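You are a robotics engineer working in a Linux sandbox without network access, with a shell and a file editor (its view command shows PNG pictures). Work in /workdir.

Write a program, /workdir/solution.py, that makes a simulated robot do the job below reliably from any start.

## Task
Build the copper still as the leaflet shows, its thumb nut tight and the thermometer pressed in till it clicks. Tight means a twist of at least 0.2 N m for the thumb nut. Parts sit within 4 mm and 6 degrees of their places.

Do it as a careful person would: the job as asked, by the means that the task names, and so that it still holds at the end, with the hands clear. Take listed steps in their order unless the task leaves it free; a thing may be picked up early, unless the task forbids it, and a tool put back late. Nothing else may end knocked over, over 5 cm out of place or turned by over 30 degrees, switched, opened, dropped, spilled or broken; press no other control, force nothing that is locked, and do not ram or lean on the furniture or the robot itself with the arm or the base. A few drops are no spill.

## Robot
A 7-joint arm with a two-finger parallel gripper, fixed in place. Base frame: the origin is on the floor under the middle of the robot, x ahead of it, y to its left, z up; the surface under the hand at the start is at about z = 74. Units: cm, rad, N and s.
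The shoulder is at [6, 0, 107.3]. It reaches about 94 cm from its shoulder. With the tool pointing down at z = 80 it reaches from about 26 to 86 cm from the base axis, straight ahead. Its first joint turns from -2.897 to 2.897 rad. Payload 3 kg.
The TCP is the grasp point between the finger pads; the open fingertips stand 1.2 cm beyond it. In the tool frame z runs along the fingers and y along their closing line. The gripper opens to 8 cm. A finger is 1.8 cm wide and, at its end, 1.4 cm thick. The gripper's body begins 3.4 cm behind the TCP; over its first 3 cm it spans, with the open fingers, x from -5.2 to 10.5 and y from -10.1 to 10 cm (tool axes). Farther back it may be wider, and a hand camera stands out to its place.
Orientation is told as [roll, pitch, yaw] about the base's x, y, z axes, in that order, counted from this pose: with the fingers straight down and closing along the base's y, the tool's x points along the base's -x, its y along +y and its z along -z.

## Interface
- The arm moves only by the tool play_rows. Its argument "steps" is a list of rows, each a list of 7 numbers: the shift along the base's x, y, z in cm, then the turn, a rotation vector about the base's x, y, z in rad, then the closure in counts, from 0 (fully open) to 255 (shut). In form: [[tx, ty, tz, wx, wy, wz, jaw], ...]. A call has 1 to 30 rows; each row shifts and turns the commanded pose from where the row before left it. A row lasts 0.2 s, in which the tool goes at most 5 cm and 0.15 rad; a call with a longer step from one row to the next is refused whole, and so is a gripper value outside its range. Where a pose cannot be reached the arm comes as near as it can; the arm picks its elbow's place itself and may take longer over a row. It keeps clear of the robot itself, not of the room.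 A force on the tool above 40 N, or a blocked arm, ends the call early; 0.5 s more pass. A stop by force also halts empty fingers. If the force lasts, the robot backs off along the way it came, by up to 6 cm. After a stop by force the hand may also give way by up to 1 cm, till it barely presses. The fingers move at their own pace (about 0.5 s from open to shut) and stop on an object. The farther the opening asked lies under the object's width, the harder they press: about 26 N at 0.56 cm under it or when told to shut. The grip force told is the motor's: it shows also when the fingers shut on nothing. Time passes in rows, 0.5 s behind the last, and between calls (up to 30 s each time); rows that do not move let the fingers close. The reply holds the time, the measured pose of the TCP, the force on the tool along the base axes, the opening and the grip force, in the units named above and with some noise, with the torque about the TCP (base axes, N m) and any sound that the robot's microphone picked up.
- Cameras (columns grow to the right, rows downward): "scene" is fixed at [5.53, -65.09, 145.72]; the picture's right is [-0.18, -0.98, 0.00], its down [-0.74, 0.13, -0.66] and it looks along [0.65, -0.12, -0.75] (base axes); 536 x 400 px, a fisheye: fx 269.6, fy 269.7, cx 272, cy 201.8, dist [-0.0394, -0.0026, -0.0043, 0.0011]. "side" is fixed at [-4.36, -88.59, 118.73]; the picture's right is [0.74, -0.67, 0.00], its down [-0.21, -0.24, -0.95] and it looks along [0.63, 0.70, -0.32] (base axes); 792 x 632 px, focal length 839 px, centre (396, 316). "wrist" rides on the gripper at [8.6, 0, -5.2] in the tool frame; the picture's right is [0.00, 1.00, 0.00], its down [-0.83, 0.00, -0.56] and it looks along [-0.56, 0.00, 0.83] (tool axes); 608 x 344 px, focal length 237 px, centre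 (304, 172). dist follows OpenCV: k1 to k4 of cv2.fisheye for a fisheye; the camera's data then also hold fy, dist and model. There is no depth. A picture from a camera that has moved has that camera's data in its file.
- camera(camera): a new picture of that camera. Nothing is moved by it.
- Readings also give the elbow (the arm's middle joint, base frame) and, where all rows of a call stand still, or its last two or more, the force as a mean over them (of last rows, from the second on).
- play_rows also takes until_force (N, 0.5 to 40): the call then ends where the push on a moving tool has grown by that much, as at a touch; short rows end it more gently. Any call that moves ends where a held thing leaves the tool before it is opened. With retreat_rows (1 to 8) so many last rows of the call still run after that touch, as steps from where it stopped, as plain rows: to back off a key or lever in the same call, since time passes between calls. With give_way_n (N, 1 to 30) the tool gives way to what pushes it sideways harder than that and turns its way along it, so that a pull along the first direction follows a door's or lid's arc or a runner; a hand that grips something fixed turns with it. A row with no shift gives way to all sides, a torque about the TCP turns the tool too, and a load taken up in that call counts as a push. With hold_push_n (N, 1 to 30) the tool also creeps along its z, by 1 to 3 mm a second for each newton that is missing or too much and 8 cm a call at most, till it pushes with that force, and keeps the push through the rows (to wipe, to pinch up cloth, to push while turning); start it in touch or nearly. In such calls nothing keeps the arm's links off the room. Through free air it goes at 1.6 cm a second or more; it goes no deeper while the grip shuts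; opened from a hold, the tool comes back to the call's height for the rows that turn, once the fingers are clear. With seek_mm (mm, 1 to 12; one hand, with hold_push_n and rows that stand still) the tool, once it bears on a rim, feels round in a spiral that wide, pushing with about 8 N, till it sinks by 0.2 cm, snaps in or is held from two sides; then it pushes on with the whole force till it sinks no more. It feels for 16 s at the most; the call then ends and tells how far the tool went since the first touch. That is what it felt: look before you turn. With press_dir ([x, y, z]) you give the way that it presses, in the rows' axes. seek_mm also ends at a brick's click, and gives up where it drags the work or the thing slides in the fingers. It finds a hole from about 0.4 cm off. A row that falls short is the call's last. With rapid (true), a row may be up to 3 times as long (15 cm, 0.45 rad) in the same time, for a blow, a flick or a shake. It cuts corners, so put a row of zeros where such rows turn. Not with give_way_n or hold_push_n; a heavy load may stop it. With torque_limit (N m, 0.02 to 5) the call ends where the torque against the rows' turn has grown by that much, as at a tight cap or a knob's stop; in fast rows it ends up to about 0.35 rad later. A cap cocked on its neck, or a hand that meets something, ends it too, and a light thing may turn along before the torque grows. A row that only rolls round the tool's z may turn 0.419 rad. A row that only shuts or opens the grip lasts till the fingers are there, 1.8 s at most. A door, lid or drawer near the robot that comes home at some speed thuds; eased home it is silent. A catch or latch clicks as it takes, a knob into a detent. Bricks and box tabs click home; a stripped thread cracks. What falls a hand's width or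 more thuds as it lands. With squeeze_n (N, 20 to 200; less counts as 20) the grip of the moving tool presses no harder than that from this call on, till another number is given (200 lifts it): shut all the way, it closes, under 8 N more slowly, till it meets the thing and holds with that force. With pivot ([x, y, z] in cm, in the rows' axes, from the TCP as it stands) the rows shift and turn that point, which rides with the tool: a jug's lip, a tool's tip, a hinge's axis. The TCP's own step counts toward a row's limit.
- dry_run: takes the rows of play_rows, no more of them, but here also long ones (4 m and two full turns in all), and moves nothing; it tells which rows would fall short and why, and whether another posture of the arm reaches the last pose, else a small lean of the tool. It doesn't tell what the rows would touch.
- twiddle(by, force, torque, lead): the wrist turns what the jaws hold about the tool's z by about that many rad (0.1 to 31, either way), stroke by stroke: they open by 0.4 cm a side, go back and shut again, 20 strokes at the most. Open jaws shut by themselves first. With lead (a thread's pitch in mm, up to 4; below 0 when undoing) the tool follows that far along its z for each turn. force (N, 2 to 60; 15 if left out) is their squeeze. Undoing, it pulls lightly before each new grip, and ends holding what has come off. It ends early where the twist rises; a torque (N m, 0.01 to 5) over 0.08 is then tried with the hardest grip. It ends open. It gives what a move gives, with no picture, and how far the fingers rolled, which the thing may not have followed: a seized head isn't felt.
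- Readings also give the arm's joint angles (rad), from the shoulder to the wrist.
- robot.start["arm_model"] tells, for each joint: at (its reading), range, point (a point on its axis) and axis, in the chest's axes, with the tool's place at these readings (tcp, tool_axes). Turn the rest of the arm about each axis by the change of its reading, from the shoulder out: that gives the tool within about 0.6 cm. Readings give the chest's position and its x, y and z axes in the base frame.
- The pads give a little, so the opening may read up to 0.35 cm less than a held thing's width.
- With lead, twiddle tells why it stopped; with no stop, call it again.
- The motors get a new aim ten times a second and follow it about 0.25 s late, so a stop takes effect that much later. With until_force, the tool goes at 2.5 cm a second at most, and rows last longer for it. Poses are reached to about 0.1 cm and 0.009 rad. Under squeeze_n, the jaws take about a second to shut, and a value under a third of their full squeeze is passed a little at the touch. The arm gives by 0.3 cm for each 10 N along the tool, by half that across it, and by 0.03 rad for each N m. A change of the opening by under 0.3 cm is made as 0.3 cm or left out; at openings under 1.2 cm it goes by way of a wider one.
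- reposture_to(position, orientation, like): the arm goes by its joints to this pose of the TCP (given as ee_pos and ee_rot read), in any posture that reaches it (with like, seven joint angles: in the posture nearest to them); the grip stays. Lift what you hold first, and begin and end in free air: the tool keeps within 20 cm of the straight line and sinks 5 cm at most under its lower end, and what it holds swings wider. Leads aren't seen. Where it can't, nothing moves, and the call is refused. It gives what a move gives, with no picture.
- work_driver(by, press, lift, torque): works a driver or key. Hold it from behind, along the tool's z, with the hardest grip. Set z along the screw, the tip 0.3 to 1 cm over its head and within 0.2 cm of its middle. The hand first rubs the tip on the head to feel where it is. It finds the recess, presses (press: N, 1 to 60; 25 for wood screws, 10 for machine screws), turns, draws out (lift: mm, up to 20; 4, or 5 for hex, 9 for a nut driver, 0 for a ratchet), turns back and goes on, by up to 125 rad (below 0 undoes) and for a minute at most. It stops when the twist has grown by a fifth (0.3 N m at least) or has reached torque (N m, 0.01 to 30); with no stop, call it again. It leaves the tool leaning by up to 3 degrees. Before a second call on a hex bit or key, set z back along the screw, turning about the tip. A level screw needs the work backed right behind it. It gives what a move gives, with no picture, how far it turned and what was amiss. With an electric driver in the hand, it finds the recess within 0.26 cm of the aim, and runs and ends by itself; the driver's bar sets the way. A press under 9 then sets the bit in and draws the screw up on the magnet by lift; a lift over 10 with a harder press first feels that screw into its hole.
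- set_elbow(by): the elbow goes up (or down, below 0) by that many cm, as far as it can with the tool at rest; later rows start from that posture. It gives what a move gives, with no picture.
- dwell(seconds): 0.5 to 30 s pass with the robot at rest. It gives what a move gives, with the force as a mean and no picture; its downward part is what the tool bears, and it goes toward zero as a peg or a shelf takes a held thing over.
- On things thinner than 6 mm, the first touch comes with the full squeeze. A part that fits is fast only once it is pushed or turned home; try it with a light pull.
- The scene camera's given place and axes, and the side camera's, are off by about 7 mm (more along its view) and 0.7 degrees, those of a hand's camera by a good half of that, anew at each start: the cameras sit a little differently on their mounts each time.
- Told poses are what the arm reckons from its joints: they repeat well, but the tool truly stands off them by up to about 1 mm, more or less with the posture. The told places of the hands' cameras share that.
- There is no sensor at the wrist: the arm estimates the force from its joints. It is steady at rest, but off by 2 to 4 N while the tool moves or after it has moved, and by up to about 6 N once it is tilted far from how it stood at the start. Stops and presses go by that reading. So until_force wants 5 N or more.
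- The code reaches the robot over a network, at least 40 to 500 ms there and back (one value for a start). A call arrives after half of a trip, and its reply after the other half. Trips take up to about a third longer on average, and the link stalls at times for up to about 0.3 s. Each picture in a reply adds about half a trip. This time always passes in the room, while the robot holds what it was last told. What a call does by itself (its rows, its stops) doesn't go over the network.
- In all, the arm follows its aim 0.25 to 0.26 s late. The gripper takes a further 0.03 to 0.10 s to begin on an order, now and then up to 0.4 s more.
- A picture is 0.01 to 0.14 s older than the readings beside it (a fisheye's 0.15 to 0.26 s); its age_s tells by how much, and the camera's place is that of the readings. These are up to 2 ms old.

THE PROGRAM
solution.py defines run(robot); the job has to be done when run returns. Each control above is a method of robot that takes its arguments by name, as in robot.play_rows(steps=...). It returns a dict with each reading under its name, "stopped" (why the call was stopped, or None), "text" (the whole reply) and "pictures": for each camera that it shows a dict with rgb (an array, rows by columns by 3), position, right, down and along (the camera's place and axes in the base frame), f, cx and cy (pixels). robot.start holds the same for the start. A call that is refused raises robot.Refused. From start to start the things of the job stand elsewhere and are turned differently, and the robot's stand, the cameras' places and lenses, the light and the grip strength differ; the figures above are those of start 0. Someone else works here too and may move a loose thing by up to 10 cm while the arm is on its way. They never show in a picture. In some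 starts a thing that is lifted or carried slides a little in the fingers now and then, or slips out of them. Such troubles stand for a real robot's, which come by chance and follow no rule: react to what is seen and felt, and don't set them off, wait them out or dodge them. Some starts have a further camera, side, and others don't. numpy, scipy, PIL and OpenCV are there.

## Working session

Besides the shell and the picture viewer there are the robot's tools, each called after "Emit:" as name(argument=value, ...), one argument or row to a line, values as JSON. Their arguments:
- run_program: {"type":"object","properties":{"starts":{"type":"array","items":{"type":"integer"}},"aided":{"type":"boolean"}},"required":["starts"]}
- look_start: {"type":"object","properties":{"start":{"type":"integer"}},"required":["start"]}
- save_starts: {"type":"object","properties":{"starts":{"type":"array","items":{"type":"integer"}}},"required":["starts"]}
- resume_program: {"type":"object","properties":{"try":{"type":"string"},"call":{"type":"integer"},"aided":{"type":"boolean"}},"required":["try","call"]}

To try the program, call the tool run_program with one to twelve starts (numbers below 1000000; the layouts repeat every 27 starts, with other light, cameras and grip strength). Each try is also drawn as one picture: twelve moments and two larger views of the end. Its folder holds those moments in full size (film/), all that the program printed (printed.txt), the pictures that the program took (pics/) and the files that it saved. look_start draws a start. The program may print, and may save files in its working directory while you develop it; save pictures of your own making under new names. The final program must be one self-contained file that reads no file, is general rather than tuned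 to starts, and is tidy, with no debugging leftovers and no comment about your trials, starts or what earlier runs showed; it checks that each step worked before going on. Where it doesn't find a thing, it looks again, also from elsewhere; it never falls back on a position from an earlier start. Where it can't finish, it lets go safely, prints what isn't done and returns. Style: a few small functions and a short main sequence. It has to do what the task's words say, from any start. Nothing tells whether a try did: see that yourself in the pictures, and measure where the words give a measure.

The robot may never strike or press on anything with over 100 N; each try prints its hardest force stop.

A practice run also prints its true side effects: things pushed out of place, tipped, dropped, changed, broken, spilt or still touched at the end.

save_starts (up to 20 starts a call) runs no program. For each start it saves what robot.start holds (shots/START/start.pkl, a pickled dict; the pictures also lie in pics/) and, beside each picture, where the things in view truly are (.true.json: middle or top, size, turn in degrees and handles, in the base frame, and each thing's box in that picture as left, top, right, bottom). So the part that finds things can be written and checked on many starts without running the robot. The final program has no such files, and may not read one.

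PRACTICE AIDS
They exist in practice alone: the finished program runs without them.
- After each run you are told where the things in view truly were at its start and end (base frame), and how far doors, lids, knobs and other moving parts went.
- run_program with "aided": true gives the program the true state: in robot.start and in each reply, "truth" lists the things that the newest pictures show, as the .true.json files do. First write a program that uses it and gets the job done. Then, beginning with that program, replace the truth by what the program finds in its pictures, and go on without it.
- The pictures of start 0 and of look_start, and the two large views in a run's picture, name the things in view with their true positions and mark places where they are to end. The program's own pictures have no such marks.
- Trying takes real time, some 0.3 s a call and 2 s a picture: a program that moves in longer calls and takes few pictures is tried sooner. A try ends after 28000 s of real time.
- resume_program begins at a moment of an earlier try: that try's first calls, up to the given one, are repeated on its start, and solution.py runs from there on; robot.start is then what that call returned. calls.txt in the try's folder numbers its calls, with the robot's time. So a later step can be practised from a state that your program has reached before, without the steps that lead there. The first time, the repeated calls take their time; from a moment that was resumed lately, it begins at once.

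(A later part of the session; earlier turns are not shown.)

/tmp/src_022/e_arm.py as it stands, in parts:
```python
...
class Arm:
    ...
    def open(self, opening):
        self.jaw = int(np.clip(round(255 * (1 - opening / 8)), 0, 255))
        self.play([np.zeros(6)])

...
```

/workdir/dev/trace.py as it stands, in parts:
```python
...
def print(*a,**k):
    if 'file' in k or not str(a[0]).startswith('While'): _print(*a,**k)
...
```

Emit:
run_program(
  starts=[1,2,3,5,10,11,17,18,21,22,23,4],
  aided=true,
)

```text
start 1: the program ran to its end; ended at 1626 s after 1021 calls; force stops 0; side effects: none; picture: runs/022_start1/film.png
truly, at the start (base frame, cm): spirit burner middle [63.3, 41.0, 75.7], turned 102.0 degrees; stove ring middle [88.9, -3.5, 76.5], turned -82.0 degrees; boiler pot middle [72.3, 20.4, 77.7], turned -12.0 degrees; seal ring middle [47.1, 14.1, 74.7], turned 75.0 degrees; herb column middle [71.1, 35.2, 77.0], turned -122.0 degrees; lavender basket middle [84.6, 7.7, 77.1], turned 111.0 degrees; onion head middle [84.7, 38.3, 77.9], turned 38.0 degrees; receiver bottle middle [81.1, -12.5, 77.9], turned -22.0 degrees; cooler bracket middle [67.2, -43.3, 76.4], turned -98.0 degrees; cooler jacket middle [54.3, -25.3, 79.9], turned 102.0 degrees; cooling coil middle [79.4, -3.1, 80.6], turned 3.0 degrees; swan neck middle [86.5, -25.8, 76.7], turned -22.0 degrees; thumb nut middle [54.7, -2.6, 74.8], turned -117.0 degrees; thermometer middle [65.9, -35.0, 77.7], turned -98.0 degrees
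truly, at the end (base frame, cm): spirit burner middle [65.2, 2.0, 77.5], turned -19.0 degrees; stove ring middle [65.3, 2.1, 78.3], turned -66.0 degrees; boiler pot middle [65.2, 2.2, 83.9], turned -26.0 degrees; seal ring middle [65.3, 2.3, 87.6], turned 59.0 degrees; herb column middle [65.2, 2.3, 90.1], turned -152.0 degrees; lavender basket middle [65.1, 2.4, 91.8], turned 96.0 degrees; onion head middle [65.2, 2.3, 95.8], turned 8.0 degrees; receiver bottle middle [65.2, -12.0, 79.7], turned -22.0 degrees; cooler bracket middle [68.2, -12.0, 85.7], turned -90.0 degrees; cooler jacket middle [65.4, -11.9, 89.8], turned 102.0 degrees; cooling coil middle [65.4, -11.8, 93.2], turned 0.0 degrees; swan neck middle [65.3, -4.7, 101.1], turned -89.0 degrees; thumb nut middle [70.3, -12.0, 86.9], turned -83.0 degrees; thermometer middle [65.2, 2.3, 104.1], turned -16.0 degrees; still base middle [66.5, -5.0, 80.6], turned -90.0 degrees
truly, parts that move: dial turns from 0 (shut) to 355 (open) degrees: 0 at the start, 0 to 0 on the way, 0 at the end
The still is built.

start 2: the program ran to its end; ended at 1285 s after 755 calls; force stops 1, the hardest at 40 N; side effects: none; picture: runs/022_start2/film.png
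truly, at the start (base frame, cm): spirit burner middle [62.7, 31.6, 75.7], turned 172.0 degrees; stove ring middle [59.0, 18.3, 76.5], turned -83.0 degrees; boiler pot middle [73.3, 18.7, 77.7], turned -90.0 degrees; seal ring middle [71.5, 39.9, 74.7], turned 154.0 degrees; herb column middle [46.9, 37.3, 77.0], turned -16.0 degrees; lavender basket middle [72.5, 30.6, 77.1], turned -139.0 degrees; onion head middle [41.1, 25.3, 77.9], turned 21.0 degrees; receiver bottle middle [49.7, -24.0, 77.9], turned 73.0 degrees; cooler bracket middle [71.9, -42.4, 76.4], turned -106.0 degrees; cooler jacket middle [55.9, -32.5, 79.9], turned 0.0 degrees; cooling coil middle [59.9, -43.6, 80.6], turned -179.0 degrees; swan neck middle [75.8, -7.4, 76.7], turned 106.0 degrees; thumb nut middle [62.1, -31.1, 74.8], turned 100.0 degrees; thermometer middle [71.7, -34.0, 77.7], turned -106.0 degrees; dial middle [2.0, -42.0, 89.8], turned to 0.0 degrees (shut 0.0, open 355.0); kitchen timer middle [2.0, -42.0, 86.7], turned -12.0 degrees
truly, at the end (base frame, cm): spirit burner middle [55.3, 1.9, 77.5], turned -174.0 degrees; stove ring middle [55.4, 2.0, 78.3], turned -83.0 degrees; boiler pot middle [55.4, 2.0, 83.9], turned -105.0 degrees; seal ring middle [55.4, 2.0, 87.6], turned 93.0 degrees; herb column middle [55.3, 2.1, 90.1], turned -46.0 degrees; lavender basket middle [55.4, 2.0, 91.8], turned -169.0 degrees; onion head middle [55.3, 2.0, 95.8], turned -11.0 degrees; receiver bottle middle [55.3, -12.0, 79.7], turned 148.0 degrees; cooler bracket middle [58.1, -12.0, 85.7], turned -90.0 degrees; cooler jacket middle [55.4, -12.1, 89.8], turned -30.0 degrees; cooling coil middle [55.4, -12.1, 93.2], turned -135.0 degrees; swan neck middle [55.4, -5.1, 101.1],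 turned -89.0 degrees; thumb nut middle [60.3, -12.0, 86.9], turned 32.0 degrees; thermometer middle [55.3, 1.9, 104.1], turned -31.0 degrees; still base middle [56.5, -5.0, 80.6], turned -90.0 degrees
truly, parts that move: dial turns from 0 (shut) to 355 (open) degrees: 0 at the start, 0 to 0 on the way, 0 at the end
The still is built.

start 3: the program ran to its end; ended at 1559 s after 795 calls; force stops 0; side effects: none; picture: runs/022_start3/film.png
truly, at the start (base frame, cm): spirit burner middle [44.8, 9.3, 75.7], turned 95.0 degrees; stove ring middle [61.7, 13.1, 76.5], turned -74.0 degrees; boiler pot middle [73.5, -5.6, 77.7], turned -21.0 degrees; seal ring middle [50.0, 16.8, 74.7], turned 86.0 degrees; herb column middle [72.9, 13.8, 77.0], turned -86.0 degrees; lavender basket middle [69.4, 35.0, 77.1], turned 87.0 degrees; onion head middle [60.1, 26.1, 77.9], turned 94.0 degrees; receiver bottle middle [79.4, -21.7, 77.9], turned 174.0 degrees; cooler bracket middle [71.5, -44.2, 76.4], turned -79.0 degrees; cooler jacket middle [44.5, -32.3, 79.9], turned 131.0 degrees; cooling coil middle [41.4, -13.7, 80.6], turned -45.0 degrees; swan neck middle [82.4, -15.1, 76.7], turned 0.0 degrees; thumb nut middle [52.3, -42.4, 74.8], turned 146.0 degrees; thermometer middle [67.6, -36.7, 77.7], turned -79.0 degrees; dial middle [2.0, -47.0, 89.8], turned to 0.0 degrees (shut 0.0, open 355.0); kitchen timer middle [2.0, -47.0, 86.7], turned -12.0 degrees
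truly, at the end (base frame, cm): spirit burner middle [55.3, -3.0, 77.5], turned 80.0 degrees; stove ring middle [55.3, -3.1, 78.3], turned -104.0 degrees; boiler pot middle [55.4, -3.1, 83.9], turned -21.0 degrees; seal ring middle [55.3, -3.2, 87.6], turned 30.0 degrees; herb column middle [55.3, -3.3, 90.1], turned -101.0 degrees; lavender basket middle [55.4, -3.3, 91.8], turned 72.0 degrees; onion head middle [55.3, -3.2, 95.8], turned 63.0 degrees; receiver bottle middle [55.4, -17.1, 79.7], turned -25.0 degrees; cooler bracket middle [58.1, -17.1, 85.7], turned -90.0 degrees; cooler jacket middle [55.3, -17.0, 89.8], turned 129.0 degrees; cooling coil middle [55.3, -17.1, 93.2], turned -44.0 degrees; swan neck middle [55.3, -10.2, 101.1], turned -90.0 degrees; thumb nut middle [60.4, -17.0, 86.9], turned 118.0 degrees; thermometer middle [55.3, -3.2, 104.1], turned -91.0 degrees; still base middle [56.6, -10.0, 80.6], turned -90.0 degrees
truly, parts that move: dial turns from 0 (shut) to 355 (open) degrees: 0 at the start, 0 to 0 on the way, 0 at the end
The still is built.

start 5: the program ran to its end; ended at 1549 s after 915 calls; force stops 0; side effects: none; picture: runs/022_start5/film.png
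truly, at the start (base frame, cm): spirit burner middle [46.4, 8.9, 75.7], turned 99.0 degrees; stove ring middle [63.1, 7.7, 76.5], turned -104.0 degrees; boiler pot middle [78.8, 11.5, 77.7], turned -89.0 degrees; seal ring middle [78.1, 26.9, 74.7], turned -13.0 degrees; herb column middle [54.3, 18.4, 77.0], turned 31.0 degrees; lavender basket middle [69.0, 18.4, 77.1], turned -85.0 degrees; onion head middle [75.8, -1.1, 77.9], turned 99.0 degrees; receiver bottle middle [56.4, -48.7, 77.9], turned 133.0 degrees; cooler bracket middle [72.3, -55.5, 76.4], turned -72.0 degrees; cooler jacket middle [79.4, -11.3, 79.9], turned 86.0 degrees; cooling coil middle [45.3, -19.3, 80.6], turned 145.0 degrees; swan neck middle [87.6, -25.3, 76.7], turned 151.0 degrees; thumb nut middle [55.0, -34.8, 74.8], turned -26.0 degrees; thermometer middle [67.5, -48.5, 77.7], turned -72.0 degrees
truly, at the end (base frame, cm): spirit burner middle [60.3, -7.9, 77.5], turned 24.0 degrees; stove ring middle [60.3, -8.1, 78.3], turned -134.0 degrees; boiler pot middle [60.2, -8.1, 83.9], turned -118.0 degrees; seal ring middle [60.2, -8.2, 87.6], turned -29.0 degrees; herb column middle [60.1, -8.1, 90.1], turned 1.0 degrees; lavender basket middle [60.1, -8.1, 91.8], turned -93.0 degrees; onion head middle [60.2, -8.1, 95.8], turned 148.0 degrees; receiver bottle middle [60.3, -22.0, 79.7], turned 44.0 degrees; cooler bracket middle [63.1, -22.0, 85.7], turned -90.0 degrees; cooler jacket middle [60.3, -22.1, 89.8], turned 43.0 degrees; cooling coil middle [60.4, -22.0, 93.2], turned 146.0 degrees; swan neck middle [60.3, -15.1, 101.1], turned -89.0 degrees; thumb nut middle [65.4, -22.0, 86.9], turned 7.0 degrees; thermometer middle [60.3, -8.1, 104.1], turned -59.0 degrees; still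 base middle [61.5, -15.0, 80.6], turned -90.0 degrees
The still is built.

start 10: the program ran to its end; ended at 1334 s after 697 calls; force stops 0; side effects: none; picture: runs/022_start10/film.png
truly, at the start (base frame, cm): spirit burner middle [74.7, -1.9, 75.7], turned 138.0 degrees; stove ring middle [87.1, 11.5, 76.5], turned 49.0 degrees; boiler pot middle [79.8, 25.0, 77.7], turned -90.0 degrees; seal ring middle [53.5, 22.5, 74.7], turned 9.0 degrees; herb column middle [64.5, 43.2, 77.0], turned -132.0 degrees; lavender basket middle [65.3, 34.3, 77.1], turned -158.0 degrees; onion head middle [68.3, 23.6, 77.9], turned -5.0 degrees; receiver bottle middle [72.3, -13.9, 77.9], turned 91.0 degrees; cooler bracket middle [67.8, -36.6, 76.4], turned -90.0 degrees; cooler jacket middle [83.6, -8.6, 79.9], turned -79.0 degrees; cooling coil middle [43.5, -32.2, 80.6], turned 14.0 degrees; swan neck middle [68.9, -46.1, 76.7], turned -153.0 degrees; thumb nut middle [87.5, -19.4, 74.8], turned 87.0 degrees; thermometer middle [65.4, -28.5, 77.7], turned -90.0 degrees; still base middle [61.5, 0.0, 80.6], turned -90.0 degrees
truly, at the end (base frame, cm): spirit burner middle [60.3, 6.9, 77.5], turned 92.0 degrees; stove ring middle [60.4, 7.0, 78.3], turned -26.0 degrees; boiler pot middle [60.4, 6.9, 83.9], turned -105.0 degrees; seal ring middle [60.5, 7.0, 87.6], turned -23.0 degrees; herb column middle [60.4, 7.0, 90.1], turned -177.0 degrees; lavender basket middle [60.5, 7.0, 91.8], turned 142.0 degrees; onion head middle [60.5, 7.0, 95.8], turned -19.0 degrees; receiver bottle middle [60.4, -7.0, 79.7], turned -29.0 degrees; cooler bracket middle [63.1, -7.0, 85.7], turned -91.0 degrees; cooler jacket middle [60.4, -6.9, 89.8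], turned -124.0 degrees; cooling coil middle [60.5, -6.9, 93.2], turned 59.0 degrees; swan neck middle [60.5, 0.0, 101.1], turned -90.0 degrees; thumb nut middle [65.3, -7.0, 86.9], turned -164.0 degrees; thermometer middle [60.6, 7.0, 104.1], turned -16.0 degrees; still base middle [61.5, 0.0, 80.6], turned -90.0 degrees
truly, parts that move: dial turns from 0 (shut) to 355 (open) degrees: 0 at the start, 0 to 0 on the way, 0 at the end
The still is built.

start 11: the program ran to its end; ended at 1222 s after 747 calls; force stops 1, the hardest at 40 N; side effects: none; picture: runs/022_start11/film.png
truly, at the start (base frame, cm): spirit burner middle [27.9, -39.3, 75.7], turned 129.0 degrees; stove ring middle [13.7, -75.5, 76.5], turned 120.0 degrees; boiler pot middle [28.3, -64.8, 77.7], turned 26.0 degrees; seal ring middle [33.2, -47.9, 74.7], turned -60.0 degrees; herb column middle [45.5, -47.5, 77.0], turned 26.0 degrees; lavender basket middle [11.8, -64.1, 77.1], turned -107.0 degrees; onion head middle [43.4, -61.8, 77.9], turned 4.0 degrees; receiver bottle middle [-13.6, -46.8, 77.9], turned -80.0 degrees; cooler bracket middle [-32.0, -59.6, 76.4], turned 180.0 degrees; cooler jacket middle [1.3, -67.0, 79.9], turned 2.0 degrees; cooling coil middle [-32.7, -43.0, 80.6], turned 48.0 degrees; swan neck middle [-22.5, -74.9, 76.7], turned 26.0 degrees; thumb nut middle [0.0, -34.5, 74.8], turned -158.0 degrees; thermometer middle [-23.9, -57.2, 77.7], turned 180.0 degrees; still base middle [5.0, -51.5, 80.6], turned 180.0 degrees
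truly, at the end (base frame, cm): spirit burner middle [12.1, -50.2, 77.5], turned 84.0 degrees; stove ring middle [12.1, -50.2, 78.3], turned 106.0 degrees; boiler pot middle [12.1, -50.2, 83.9], turned 12.0 degrees; seal ring middle [12.1, -50.4, 87.6], turned -135.0 degrees; herb column middle [12.2, -50.3, 90.1], turned -19.0 degrees; lavender basket middle [12.3, -50.3, 91.8], turned -107.0 degrees; onion head middle [12.2, -50.4, 95.8], turned -28.0 degrees; receiver bottle middle [-2.0, -50.2, 79.7], turned -155.0 degrees; cooler bracket middle [-1.9, -53.1, 85.7], turned -180.0 degrees; cooler jacket middle [-2.0, -50.4, 89.8], turned -13.0 degrees; cooling coil middle [-1.9, -50.4, 93.2], turned 92.0 degrees; swan neck middle [5.2, -50.4, 101.1], turned 180.0 degrees; thumb nut middle [-2.0, -55.3, 86.9], turned 179.0 degrees; thermometer middle [12.2, -50.4, 104.1], turned -107.0 degrees; still base middle [5.0, -51.5, 80.6], turned -180.0 degrees
truly, parts that move: dial turns from 0 (shut) to 355 (open) degrees: 0 at the start, 0 to 0 on the way, 0 at the end
The still is built.

start 17: the program ran to its end; ended at 1461 s after 888 calls; force stops 1, the hardest at 40 N; side effects: none; picture: runs/022_start17/film.png
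truly, at the start (base frame, cm): spirit burner middle [68.9, -7.2, 75.7], turned 109.0 degrees; stove ring middle [78.9, -7.5, 76.5], turned 99.0 degrees; boiler pot middle [74.1, 14.8, 77.7], turned -90.0 degrees; seal ring middle [42.1, 11.9, 74.7], turned -137.0 degrees; herb column middle [41.6, 21.9, 77.0], turned -69.0 degrees; lavender basket middle [76.5, 29.0, 77.1], turned -49.0 degrees; onion head middle [62.7, 12.6, 77.9], turned 7.0 degrees; receiver bottle middle [46.1, -33.0, 77.9], turned -91.0 degrees; cooler bracket middle [76.5, -49.3, 76.4], turned -63.0 degrees; cooler jacket middle [77.4, -21.8, 79.9], turned 1.0 degrees; cooling coil middle [44.1, -25.2, 80.6], turned -158.0 degrees; swan neck middle [87.8, -33.7, 76.7], turned -5.0 degrees; thumb nut middle [44.9, -47.0, 74.8], turned 17.0 degrees; thermometer middle [70.7, -43.2, 77.7], turned -63.0 degrees; still base middle [56.5, -10.0, 80.6], turned -90.0 degrees; dial middle [2.0, -47.0, 89.8], turned to 0.0 degrees (shut 0.0, open 355.0)
truly, at the end (base frame, cm): spirit burner middle [55.3, -3.0, 77.5], turned 109.0 degrees; stove ring middle [55.3, -2.9, 78.3], turned 114.0 degrees; boiler pot middle [55.2, -2.9, 83.9], turned -105.0 degrees; seal ring middle [55.1, -2.9, 87.6], turned -91.0 degrees; herb column middle [55.1, -2.8, 90.1], turned -99.0 degrees; lavender basket middle [55.1, -2.8, 91.8], turned -64.0 degrees; onion head middle [55.1, -2.9, 95.8], turned -9.0 degrees; receiver bottle middle [55.3, -16.9, 79.7], turned 162.0 degrees; cooler bracket middle [58.1, -17.0, 85.7], turned -90.0 degrees; cooler jacket middle [55.2, -17.0, 89.8], turned -14.0 degrees; cooling coil middle [55.2, -17.0, 93.2], turned -177.0 degrees; swan neck middle [55.2, -10.0, 101.1],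 turned -90.0 degrees; thumb nut middle [60.4, -17.0, 86.9], turned 20.0 degrees; thermometer middle [55.2, -3.0, 104.1], turned -42.0 degrees; still base middle [56.6, -10.0, 80.6], turned -90.0 degrees
truly, parts that move: dial turns from 0 (shut) to 355 (open) degrees: 0 at the start, 0 to 0 on the way, 0 at the end
The still is built.

start 18: the program ran to its end; ended at 735 s after 471 calls; force stops 0; side effects: none; picture: runs/022_start18/film.png
truly, at the start (base frame, cm): spirit burner middle [86.2, 31.4, 75.7], turned -41.0 degrees; stove ring middle [71.4, 33.9, 76.5], turned 16.0 degrees; boiler pot middle [83.8, 4.1, 77.7], turned 110.0 degrees; seal ring middle [52.0, 33.7, 74.7], turned -120.0 degrees; herb column middle [75.6, 49.4, 77.0], turned -163.0 degrees; lavender basket middle [55.0, 44.2, 77.1], turned -111.0 degrees; onion head middle [83.5, 18.4, 77.9], turned 173.0 degrees; receiver bottle middle [68.8, -34.2, 77.9], turned -49.0 degrees; cooler bracket middle [82.2, -21.7, 76.4], turned -97.0 degrees; cooler jacket middle [52.7, -9.9, 79.9], turned -143.0 degrees; cooling coil middle [49.5, -20.6, 80.6], turned -68.0 degrees; swan neck middle [70.8, -19.6, 76.7], turned 101.0 degrees; thumb nut middle [67.4, -21.9, 74.8], turned 144.0 degrees; thermometer middle [80.9, -13.4, 77.7], turned -97.0 degrees; still base middle [66.5, 5.0, 80.6], turned -90.0 degrees
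truly, at the end (base frame, cm): spirit burner middle [65.3, 12.0, 77.5], turned -56.0 degrees; stove ring middle [65.5, 12.0, 78.3], turned 2.0 degrees; boiler pot middle [65.5, 12.0, 83.9], turned 141.0 degrees; seal ring middle [65.5, 12.0, 87.6], turned -136.0 degrees; herb column middle [65.5, 12.0, 90.1], turned -179.0 degrees; lavender basket middle [65.6, 12.0, 91.8], turned -140.0 degrees; onion head middle [65.6, 12.0, 95.8], turned -142.0 degrees; receiver bottle middle [66.7, -2.1, 80.0], turned -62.0 degrees; cooler bracket middle [68.4, -1.9, 85.5], turned -93.0 degrees; cooler jacket middle [52.7, -9.9, 79.9], turned -143.0 degrees; cooling coil middle [49.5, -20.6, 80.6], turned -68.0 degrees; swan neck middle [70.8, -19.6, 76.7], turned 101.0 degrees; thumb nut middle [67.4, -22.0, 74.8], turned 145.0 degrees; thermometer middle [67.0, -19.2, 75.6], turned -91.0 degrees; dial middle [12.0, -32.0, 89.8], turned to 0.0 degrees (shut 0.0, open 355.0); kitchen timer middle [12.0, -32.0, 86.7], turned -12.0 degrees
truly, parts that move: dial turns from 0 (shut) to 355 (open) degrees: 0 at the start, 0 to 0 on the way, 0 at the end
out(name, rough, views, others)]
             ~~~~~~^^^^^^^^^^^^^^^^^^^^^^^^^^^^^^^^^^^^^^^
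  File "solution.py", line 1590, in g
    r=f(*a,**k); after(r,*a,**k); return r
  File "solution.py", line 1211, in search
    frames = candidates(name, ways, views, places, centre, reach, 0.5 if KIT[name].round else 1.0)
  File "solution.py", line 665, in candidates
    layers[level] = np.float32((alike + 0.05) / (shown + 0.1)).reshape(len(axis), -1)
                    ~~~~~~~~~~~~~~~~~~~~~~~~~~~~~~~~~~~~~~~~~~~~~~~~~~^^^^^^^^^^^^^^^
ValueError: cannot reshape array of size 1 into shape (21,newaxis)

start 21: the program ran to its end; ended at 1310 s after 688 calls; force stops 0; side effects: none; picture: runs/022_start21/film.png
truly, at the start (base frame, cm): spirit burner middle [30.5, -22.0, 75.7], turned 157.0 degrees; stove ring middle [55.6, -23.5, 76.5], turned 120.0 degrees; boiler pot middle [59.5, -50.9, 77.7], turned 118.0 degrees; seal ring middle [67.0, -6.5, 74.7], turned -63.0 degrees; herb column middle [69.7, -25.4, 77.0], turned 4.0 degrees; lavender basket middle [73.6, -34.5, 77.1], turned 149.0 degrees; onion head middle [77.2, -9.5, 77.9], turned -131.0 degrees; receiver bottle middle [52.9, -64.4, 77.9], turned -66.0 degrees; cooler bracket middle [18.2, -71.5, 76.4], turned -137.0 degrees; cooler jacket middle [32.8, -75.0, 79.9], turned -146.0 degrees; cooling coil middle [25.1, -34.4, 80.6], turned -111.0 degrees; swan neck middle [12.0, -52.4, 76.7], turned -116.0 degrees; thumb nut middle [46.0, -51.6, 74.8], turned -144.0 degrees; thermometer middle [22.5, -64.2, 77.7], turned -137.0 degrees; still base middle [40.0, -40.0, 80.6], turned -135.0 degrees
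truly, at the end (base frame, cm): spirit burner middle [44.2, -34.1, 77.5], turned 156.0 degrees; stove ring middle [44.2, -34.1, 78.3], turned 73.0 degrees; boiler pot middle [44.3, -34.1, 83.9], turned 119.0 degrees; seal ring middle [44.4, -34.0, 87.6], turned -92.0 degrees; herb column middle [44.3, -34.0, 90.1], turned -27.0 degrees; lavender basket middle [44.4, -33.9, 91.8], turned 134.0 degrees; onion head middle [44.3, -34.0, 95.8], turned -162.0 degrees; receiver bottle middle [34.3, -44.2, 79.7], turned -6.0 degrees; cooler bracket middle [36.2, -46.0, 85.7], turned -134.0 degrees; cooler jacket middle [34.2, -44.0, 89.8], turned -162.0 degrees; cooling coil middle [34.3, -44.0, 93.2], turned -112.0 degrees; swan neck middle [39.3, -39.0, 101.1], turned -135.0 degrees; thumb nut middle [37.8, -47.6, 86.9], turned 82.0 degrees; thermometer middle [44.3, -34.0, 104.1], turned -61.0 degrees; still base middle [40.0, -40.0, 80.6], turned -135.0 degrees
truly, parts that move: dial turns from 0 (shut) to 355 (open) degrees: 0 at the start, 0 to 0 on the way, 0 at the end
The still is built.

start 22: the program ran to its end; ended at 2227 s after 1128 calls; force stops 3, the hardest at 52 N; side effects: none; picture: runs/022_start22/film.png
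truly, at the start (base frame, cm): spirit burner middle [43.5, -2.5, 75.7], turned -131.0 degrees; stove ring middle [69.2, 28.5, 76.5], turned -91.0 degrees; boiler pot middle [86.2, 9.8, 77.7], turned -10.0 degrees; seal ring middle [43.3, 27.5, 74.7], turned 43.0 degrees; herb column middle [80.6, 21.2, 77.0], turned -131.0 degrees; lavender basket middle [52.8, 45.7, 77.1], turned -80.0 degrees; onion head middle [67.5, 44.5, 77.9], turned 115.0 degrees; receiver bottle middle [44.0, 6.2, 77.9], turned 78.0 degrees; cooler bracket middle [74.1, -31.8, 76.4], turned -82.0 degrees; cooler jacket middle [81.9, -2.0, 79.9], turned 170.0 degrees; cooling coil middle [59.5, -22.4, 80.6], turned -14.0 degrees; swan neck middle [71.8, -2.1, 76.7], turned 87.0 degrees; thumb nut middle [52.8, -12.6, 74.8], turned 0.0 degrees; thermometer middle [70.6, -24.1, 77.7], turned -82.0 degrees; still base middle [61.5, 5.0, 80.6], turned -90.0 degrees
truly, at the end (base frame, cm): spirit burner middle [60.4, 11.9, 77.5], turned -86.0 degrees; stove ring middle [60.3, 12.0, 78.3], turned -91.0 degrees; boiler pot middle [60.3, 12.0, 83.9], turned -25.0 degrees; seal ring middle [60.2, 12.1, 87.6], turned -5.0 degrees; herb column middle [60.2, 12.0, 90.1], turned -130.0 degrees; lavender basket middle [60.2, 12.0, 91.8], turned -110.0 degrees; onion head middle [60.1, 12.0, 95.8], turned 98.0 degrees; receiver bottle middle [60.3, -2.0, 79.7], turned 109.0 degrees; cooler bracket middle [63.1, -2.0, 85.7], turned -90.0 degrees; cooler jacket middle [60.4, -2.0, 89.8], turned 139.0 degrees; cooling coil middle [60.4, -2.0, 93.2], turned 17.0 degrees; swan neck middle [60.3, 5.1, 101.1], turned -89.0 degrees; thumb nut middle [65.3, -2.0, 86.9], turned 36.0 degrees; thermometer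 middle [60.1, 12.1, 104.1], turned -16.0 degrees; still base middle [61.5, 5.0, 80.6], turned -90.0 degrees
truly, parts that move: dial turns from 0 (shut) to 355 (open) degrees: 0 at the start, 0 to 0 on the way, 0 at the end
The still is built.

start 23: the program ran to its end; ended at 1841 s after 1092 calls; force stops 0; side effects: none; picture: runs/022_start23/film.png
truly, at the start (base frame, cm): spirit burner middle [70.4, 14.2, 75.7], turned 65.0 degrees; stove ring middle [82.9, 4.6, 76.5], turned 93.0 degrees; boiler pot middle [79.7, -9.1, 77.7], turned 33.0 degrees; seal ring middle [47.3, 25.5, 74.7], turned -86.0 degrees; herb column middle [37.8, 35.8, 77.0], turned 98.0 degrees; lavender basket middle [66.9, 46.4, 77.1], turned 85.0 degrees; onion head middle [63.9, 34.3, 77.9], turned 72.0 degrees; receiver bottle middle [44.5, 9.6, 77.9], turned 102.0 degrees; cooler bracket middle [67.6, -36.6, 76.4], turned -86.0 degrees; cooler jacket middle [55.5, -24.3, 79.9], turned 105.0 degrees; cooling coil middle [42.3, -13.5, 80.6], turned -31.0 degrees; swan neck middle [77.1, -20.0, 75.0], turned 142.0 degrees; thumb nut middle [55.2, -35.7, 74.8], turned -122.0 degrees; thermometer middle [64.6, -28.7, 77.7], turned -86.0 degrees; still base middle [56.5, 5.0, 80.6], turned -90.0 degrees
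truly, at the end (base frame, cm): spirit burner middle [55.3, 12.0, 77.5], turned 49.0 degrees; stove ring middle [55.3, 12.2, 78.3], turned 62.0 degrees; boiler pot middle [55.2, 12.3, 83.9], turned 48.0 degrees; seal ring middle [55.2, 12.3, 87.6], turned -175.0 degrees; herb column middle [55.3, 12.3, 90.1], turned 68.0 degrees; lavender basket middle [55.2, 12.3, 91.8], turned 73.0 degrees; onion head middle [55.2, 12.3, 95.8], turned 58.0 degrees; receiver bottle middle [55.3, -2.1, 79.7], turned 132.0 degrees; cooler bracket middle [58.2, -2.0, 85.7], turned -90.0 degrees; cooler jacket middle [55.5, -1.9, 89.8], turned 103.0 degrees; cooling coil middle [55.5, -1.9, 93.2], turned -18.0 degrees; swan neck middle [55.3, 5.2, 101.1], turned -89.0 degrees; thumb nut middle [60.3, -2.0, 86.9], turned -28.0 degrees; thermometer middle [55.2, 12.2, 104.1], turned -16.0 degrees; still base middle [56.5, 5.0, 80.6], turned -90.0 degrees
truly, parts that move: dial turns from 0 (shut) to 355 (open) degrees: 0 at the start, 0 to 0 on the way, 0 at the end
The still is built.

start 4: the program ran to its end; ended at 1182 s after 693 calls; force stops 0; side effects: none; picture: runs/022_start4/film.png
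truly, at the start (base frame, cm): spirit burner middle [36.0, 20.2, 75.7], turned -30.0 degrees; stove ring middle [63.6, 30.4, 76.5], turned -17.0 degrees; boiler pot middle [73.0, 14.6, 77.7], turned 176.0 degrees; seal ring middle [40.9, 10.8, 74.7], turned 156.0 degrees; herb column middle [77.1, 31.5, 77.0], turned -128.0 degrees; lavender basket middle [67.7, 49.2, 77.1], turned -16.0 degrees; onion head middle [56.0, 43.8, 77.9], turned 62.0 degrees; receiver bottle middle [54.3, -21.8, 77.9], turned -72.0 degrees; cooler bracket middle [71.9, -31.9, 76.4], turned -97.0 degrees; cooler jacket middle [47.1, -22.7, 79.9], turned -70.0 degrees; cooling coil middle [53.8, -37.8, 80.6], turned -11.0 degrees; swan neck middle [77.5, -5.0, 76.7], turned -147.0 degrees; thumb nut middle [62.1, -30.7, 74.8], turned 168.0 degrees; thermometer middle [70.5, -23.6, 77.7], turned -97.0 degrees
truly, at the end (base frame, cm): spirit burner middle [55.3, 7.0, 77.5], turned -76.0 degrees; stove ring middle [55.4, 7.0, 78.3], turned -45.0 degrees; boiler pot middle [55.4, 7.1, 83.9], turned -179.0 degrees; seal ring middle [55.5, 7.2, 87.6], turned 156.0 degrees; herb column middle [55.5, 7.2, 90.1], turned -127.0 degrees; lavender basket middle [55.5, 7.1, 91.8], turned -61.0 degrees; onion head middle [55.5, 7.2, 95.8], turned 29.0 degrees; receiver bottle middle [55.3, -6.9, 79.7], turned 168.0 degrees; cooler bracket middle [58.2, -6.9, 85.7], turned -90.0 degrees; cooler jacket middle [55.4, -6.9, 89.8], turned -70.0 degrees; cooling coil middle [55.4, -6.9, 93.2], turned 34.0 degrees; swan neck middle [55.4, 0.2, 101.1], turned -90.0 degrees; thumb nut middle [60.3, -7.0, 86.9], turned 126.0 degrees; thermometer middle [55.5, 7.2, 104.1], turned -30.0 degrees; still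 base middle [56.5, 0.0, 80.6], turned -90.0 degrees
truly, parts that move: dial turns from 0 (shut) to 355 (open) degrees: 0 at the start, 0 to 0 on the way, 0 at the end
The still is built.
```

```bash
cd /workdir && cp -r src /tmp/src_022 && cat > dev/ev.py <<'EOF'
import sys,re,glob
import numpy as np
def events(run,width=150):
    L=open(f'/workdir/runs/{run}/trace.txt').read().splitlines();out=[];downs=0;cur=''
    for l in L:
        w=l.split()
        if len(w)<4: continue
        k=w[3];t=' '.join(w[3:]).replace('play_rows stopped in row','row').replace('stopped in row','row').replace('the force on the tool passed its limit at','FORCE')
        keep=k in('TROUBLE','DOUBT','LOSE','CLINGS','Traceback','SAB') or 'slid True' in t or 'FORCE' in t and k=='['
        if k=='MOVE': downs=0;cur=w[6];keep='park' in t or 'None' in t
        if k=='down':
            downs+=1
            if downs==2: keep=True;t='RETRY %s '%cur+prev
            prev=t
        if k=='press': keep='False' in t
        if k=='about' and float(w[5])<0.6: keep=True
        if k=='END': keep=True
        if keep: out.append('%s %s %s'%(w[0],w[2] if k=='END' else '',re.sub(r'\(the .*?(None|$)','',t)[:width]))
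    return out
if __name__=='__main__':
    for pat in sys.argv[1:]:
        for r in sorted(glob.glob(f'/workdir/runs/{pat}'),key=lambda r:int(r.split('start')[-1])):
            r=r.split('/')[-1];print('==',r);print('\n'.join(events(r,125)))
EOF
python dev/ev.py '022_*'
```

```text
== 022_start1
413  TROUBLE row 3: the held thing left the tool; the commanded pose is now the measured one
413  LOSE bracket recover
478  RETRY bracket down True [0.04 0. 0.89] [0.9, 1.2, -1.4]
549  TROUBLE the bracket does not go in
610  RETRY bracket down True [0.02 0. 0.47] [3.9, -2.6, -1.7]
681  TROUBLE the bracket does not go in
1021 137c END []
== 022_start2
324  [ row 1: FORCE 40 N  [41.17, 25.27, 81.42] ]
430  MOVE nut -> jacket park
755 93c END []
== 022_start3
174  LOSE seal line_up
174  TROUBLE not everything is where it was
447  RETRY bracket down True [-0.05 -0. 1.8 ] [-0.1, -0.5, -0.2]
589  TROUBLE row 3: the held thing left the tool; the commanded pose is now the measured one
589  LOSE jacket recover
795 99c END []
== 022_start4
693 89c END []
== 022_start5
189  slid True err [-0.01 0.1 -0.14] tilt 0/4
224  TROUBLE the grip on the column is 0.0 cm wide
307  TROUBLE row 13: the held thing left the tool; the commanded pose is now the measured one
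307  LOSE basket recover
462  MOVE bracket -> thermometer park
504  MOVE bracket -> bracket park
691  MOVE jacket -> neck park
915 134c END []
== 022_start10
697 96c END []
== 022_start11
300  [ row 1: FORCE 40 N  [43.54, -61.85, 81.44] ]
551  DOUBT thermometer err [ 0.81 -0.2 0. ] tilt 0/0
747 96c END []
== 022_start17
354  [ row 1: FORCE 40 N  [62.65, 12.61, 81.43] ]
422  MOVE bracket -> thermometer park
462  MOVE bracket -> bracket park
716  TROUBLE row 3: the held thing left the tool; the commanded pose is now the measured one
716  LOSE coil recover
888 130c END []
== 022_start18
397  TROUBLE the bracket slipped out
397  LOSE bracket recover
410  DOUBT thermometer err [13.99 5.85 2.1 ] tilt 0/92
410  DOUBT bottle err [-1.28 0.22 -0.25] tilt 0/24
421  about bracket 0.28 3 [68.43 -2.28 85.64] err [-0.09 -0.26 0.5 ] tilt 24/50 yaw -93/-93.0 seat [ 0.26 -0.38 0.34]
452  about bracket 0.35 3 [ 27.02 -18.79 74.95] err [-41.38 -16.83 -10.95] tilt 171/50 yaw 91/-93.0 seat [-41.14 -16.88 -10.35]
471  Traceback (most recent call last):
471 160c END ['bracket', 'nut', 'jacket', 'coil', 'neck', 'thermometer']
== 022_start21
688 95c END []
== 022_start22
324  [ row 1: FORCE 40 N  [67.38, 44.52, 81.42] ]
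669  RETRY neck down True [ 0.06 -0.04 1.12] [-2.1, -1.6, 0.5]
751  RETRY neck down True [-0.04 -0.07 1.08] [-0.4, -1.1, 2.6]
822  TROUBLE the neck does not go in
845  about neck 0.36 3 [46.99 33.98 73.5 ] err [0.85 0.3 1.14] tilt 12/93 yaw -69/-63.0 seat [-13.11 28.96 -24.9 ]
845  LOSE neck inspect
867  MOVE neck -> neck park
950  RETRY neck down True [0.01 0.02 0.64] [-1.6, -0.3, 0.8]
1006  slid True err [ 0.09 -0.01 -0.1 ] tilt 7/0 yaw -90/-90.0
1026  TROUBLE the neck does not go in
1027  TROUBLE the neck cannot be put there as it is held
1028  LOSE neck recover
1040  [ row 15: FORCE 52 N  [60.39, 5.33, 104.62] ]
1040  TROUBLE row 15: FORCE 52 N 
1051  [ row 15: FORCE 49 N  [60.22, 5.38, 104.52] ]
1051  TROUBLE row 15: FORCE 49 N 
1128 204c END []
== 022_start23
401  RETRY basket down True [0.04 0.02 0.35] [0.5, -0.8, 1.9]
515  TROUBLE row 3: the held thing left the tool; the commanded pose is now the measured one
515  LOSE bracket recover
796  slid True err [ 1.54 -0.39 0.15] tilt 1/6 yaw -75/-89.0
816  RETRY neck down True [-0.01 -0.08 0.81] [-1.3, -2.0, 3.1]
860  about neck 0.55 3 [54.48 5.46 97.59] err [ 0.46 -0.2 0.35] tilt 10/13 yaw -96/-101.0 seat [-0.77 0.21 -0.81]
899  RETRY neck down True [0.07 0.01 0.41] [0.4, 0.0, 1.1]
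968  TROUBLE the neck does not go in
970  TROUBLE row 20: the held thing left the tool; the commanded pose is now the measured one
970  LOSE neck recover
1092 166c END []
```

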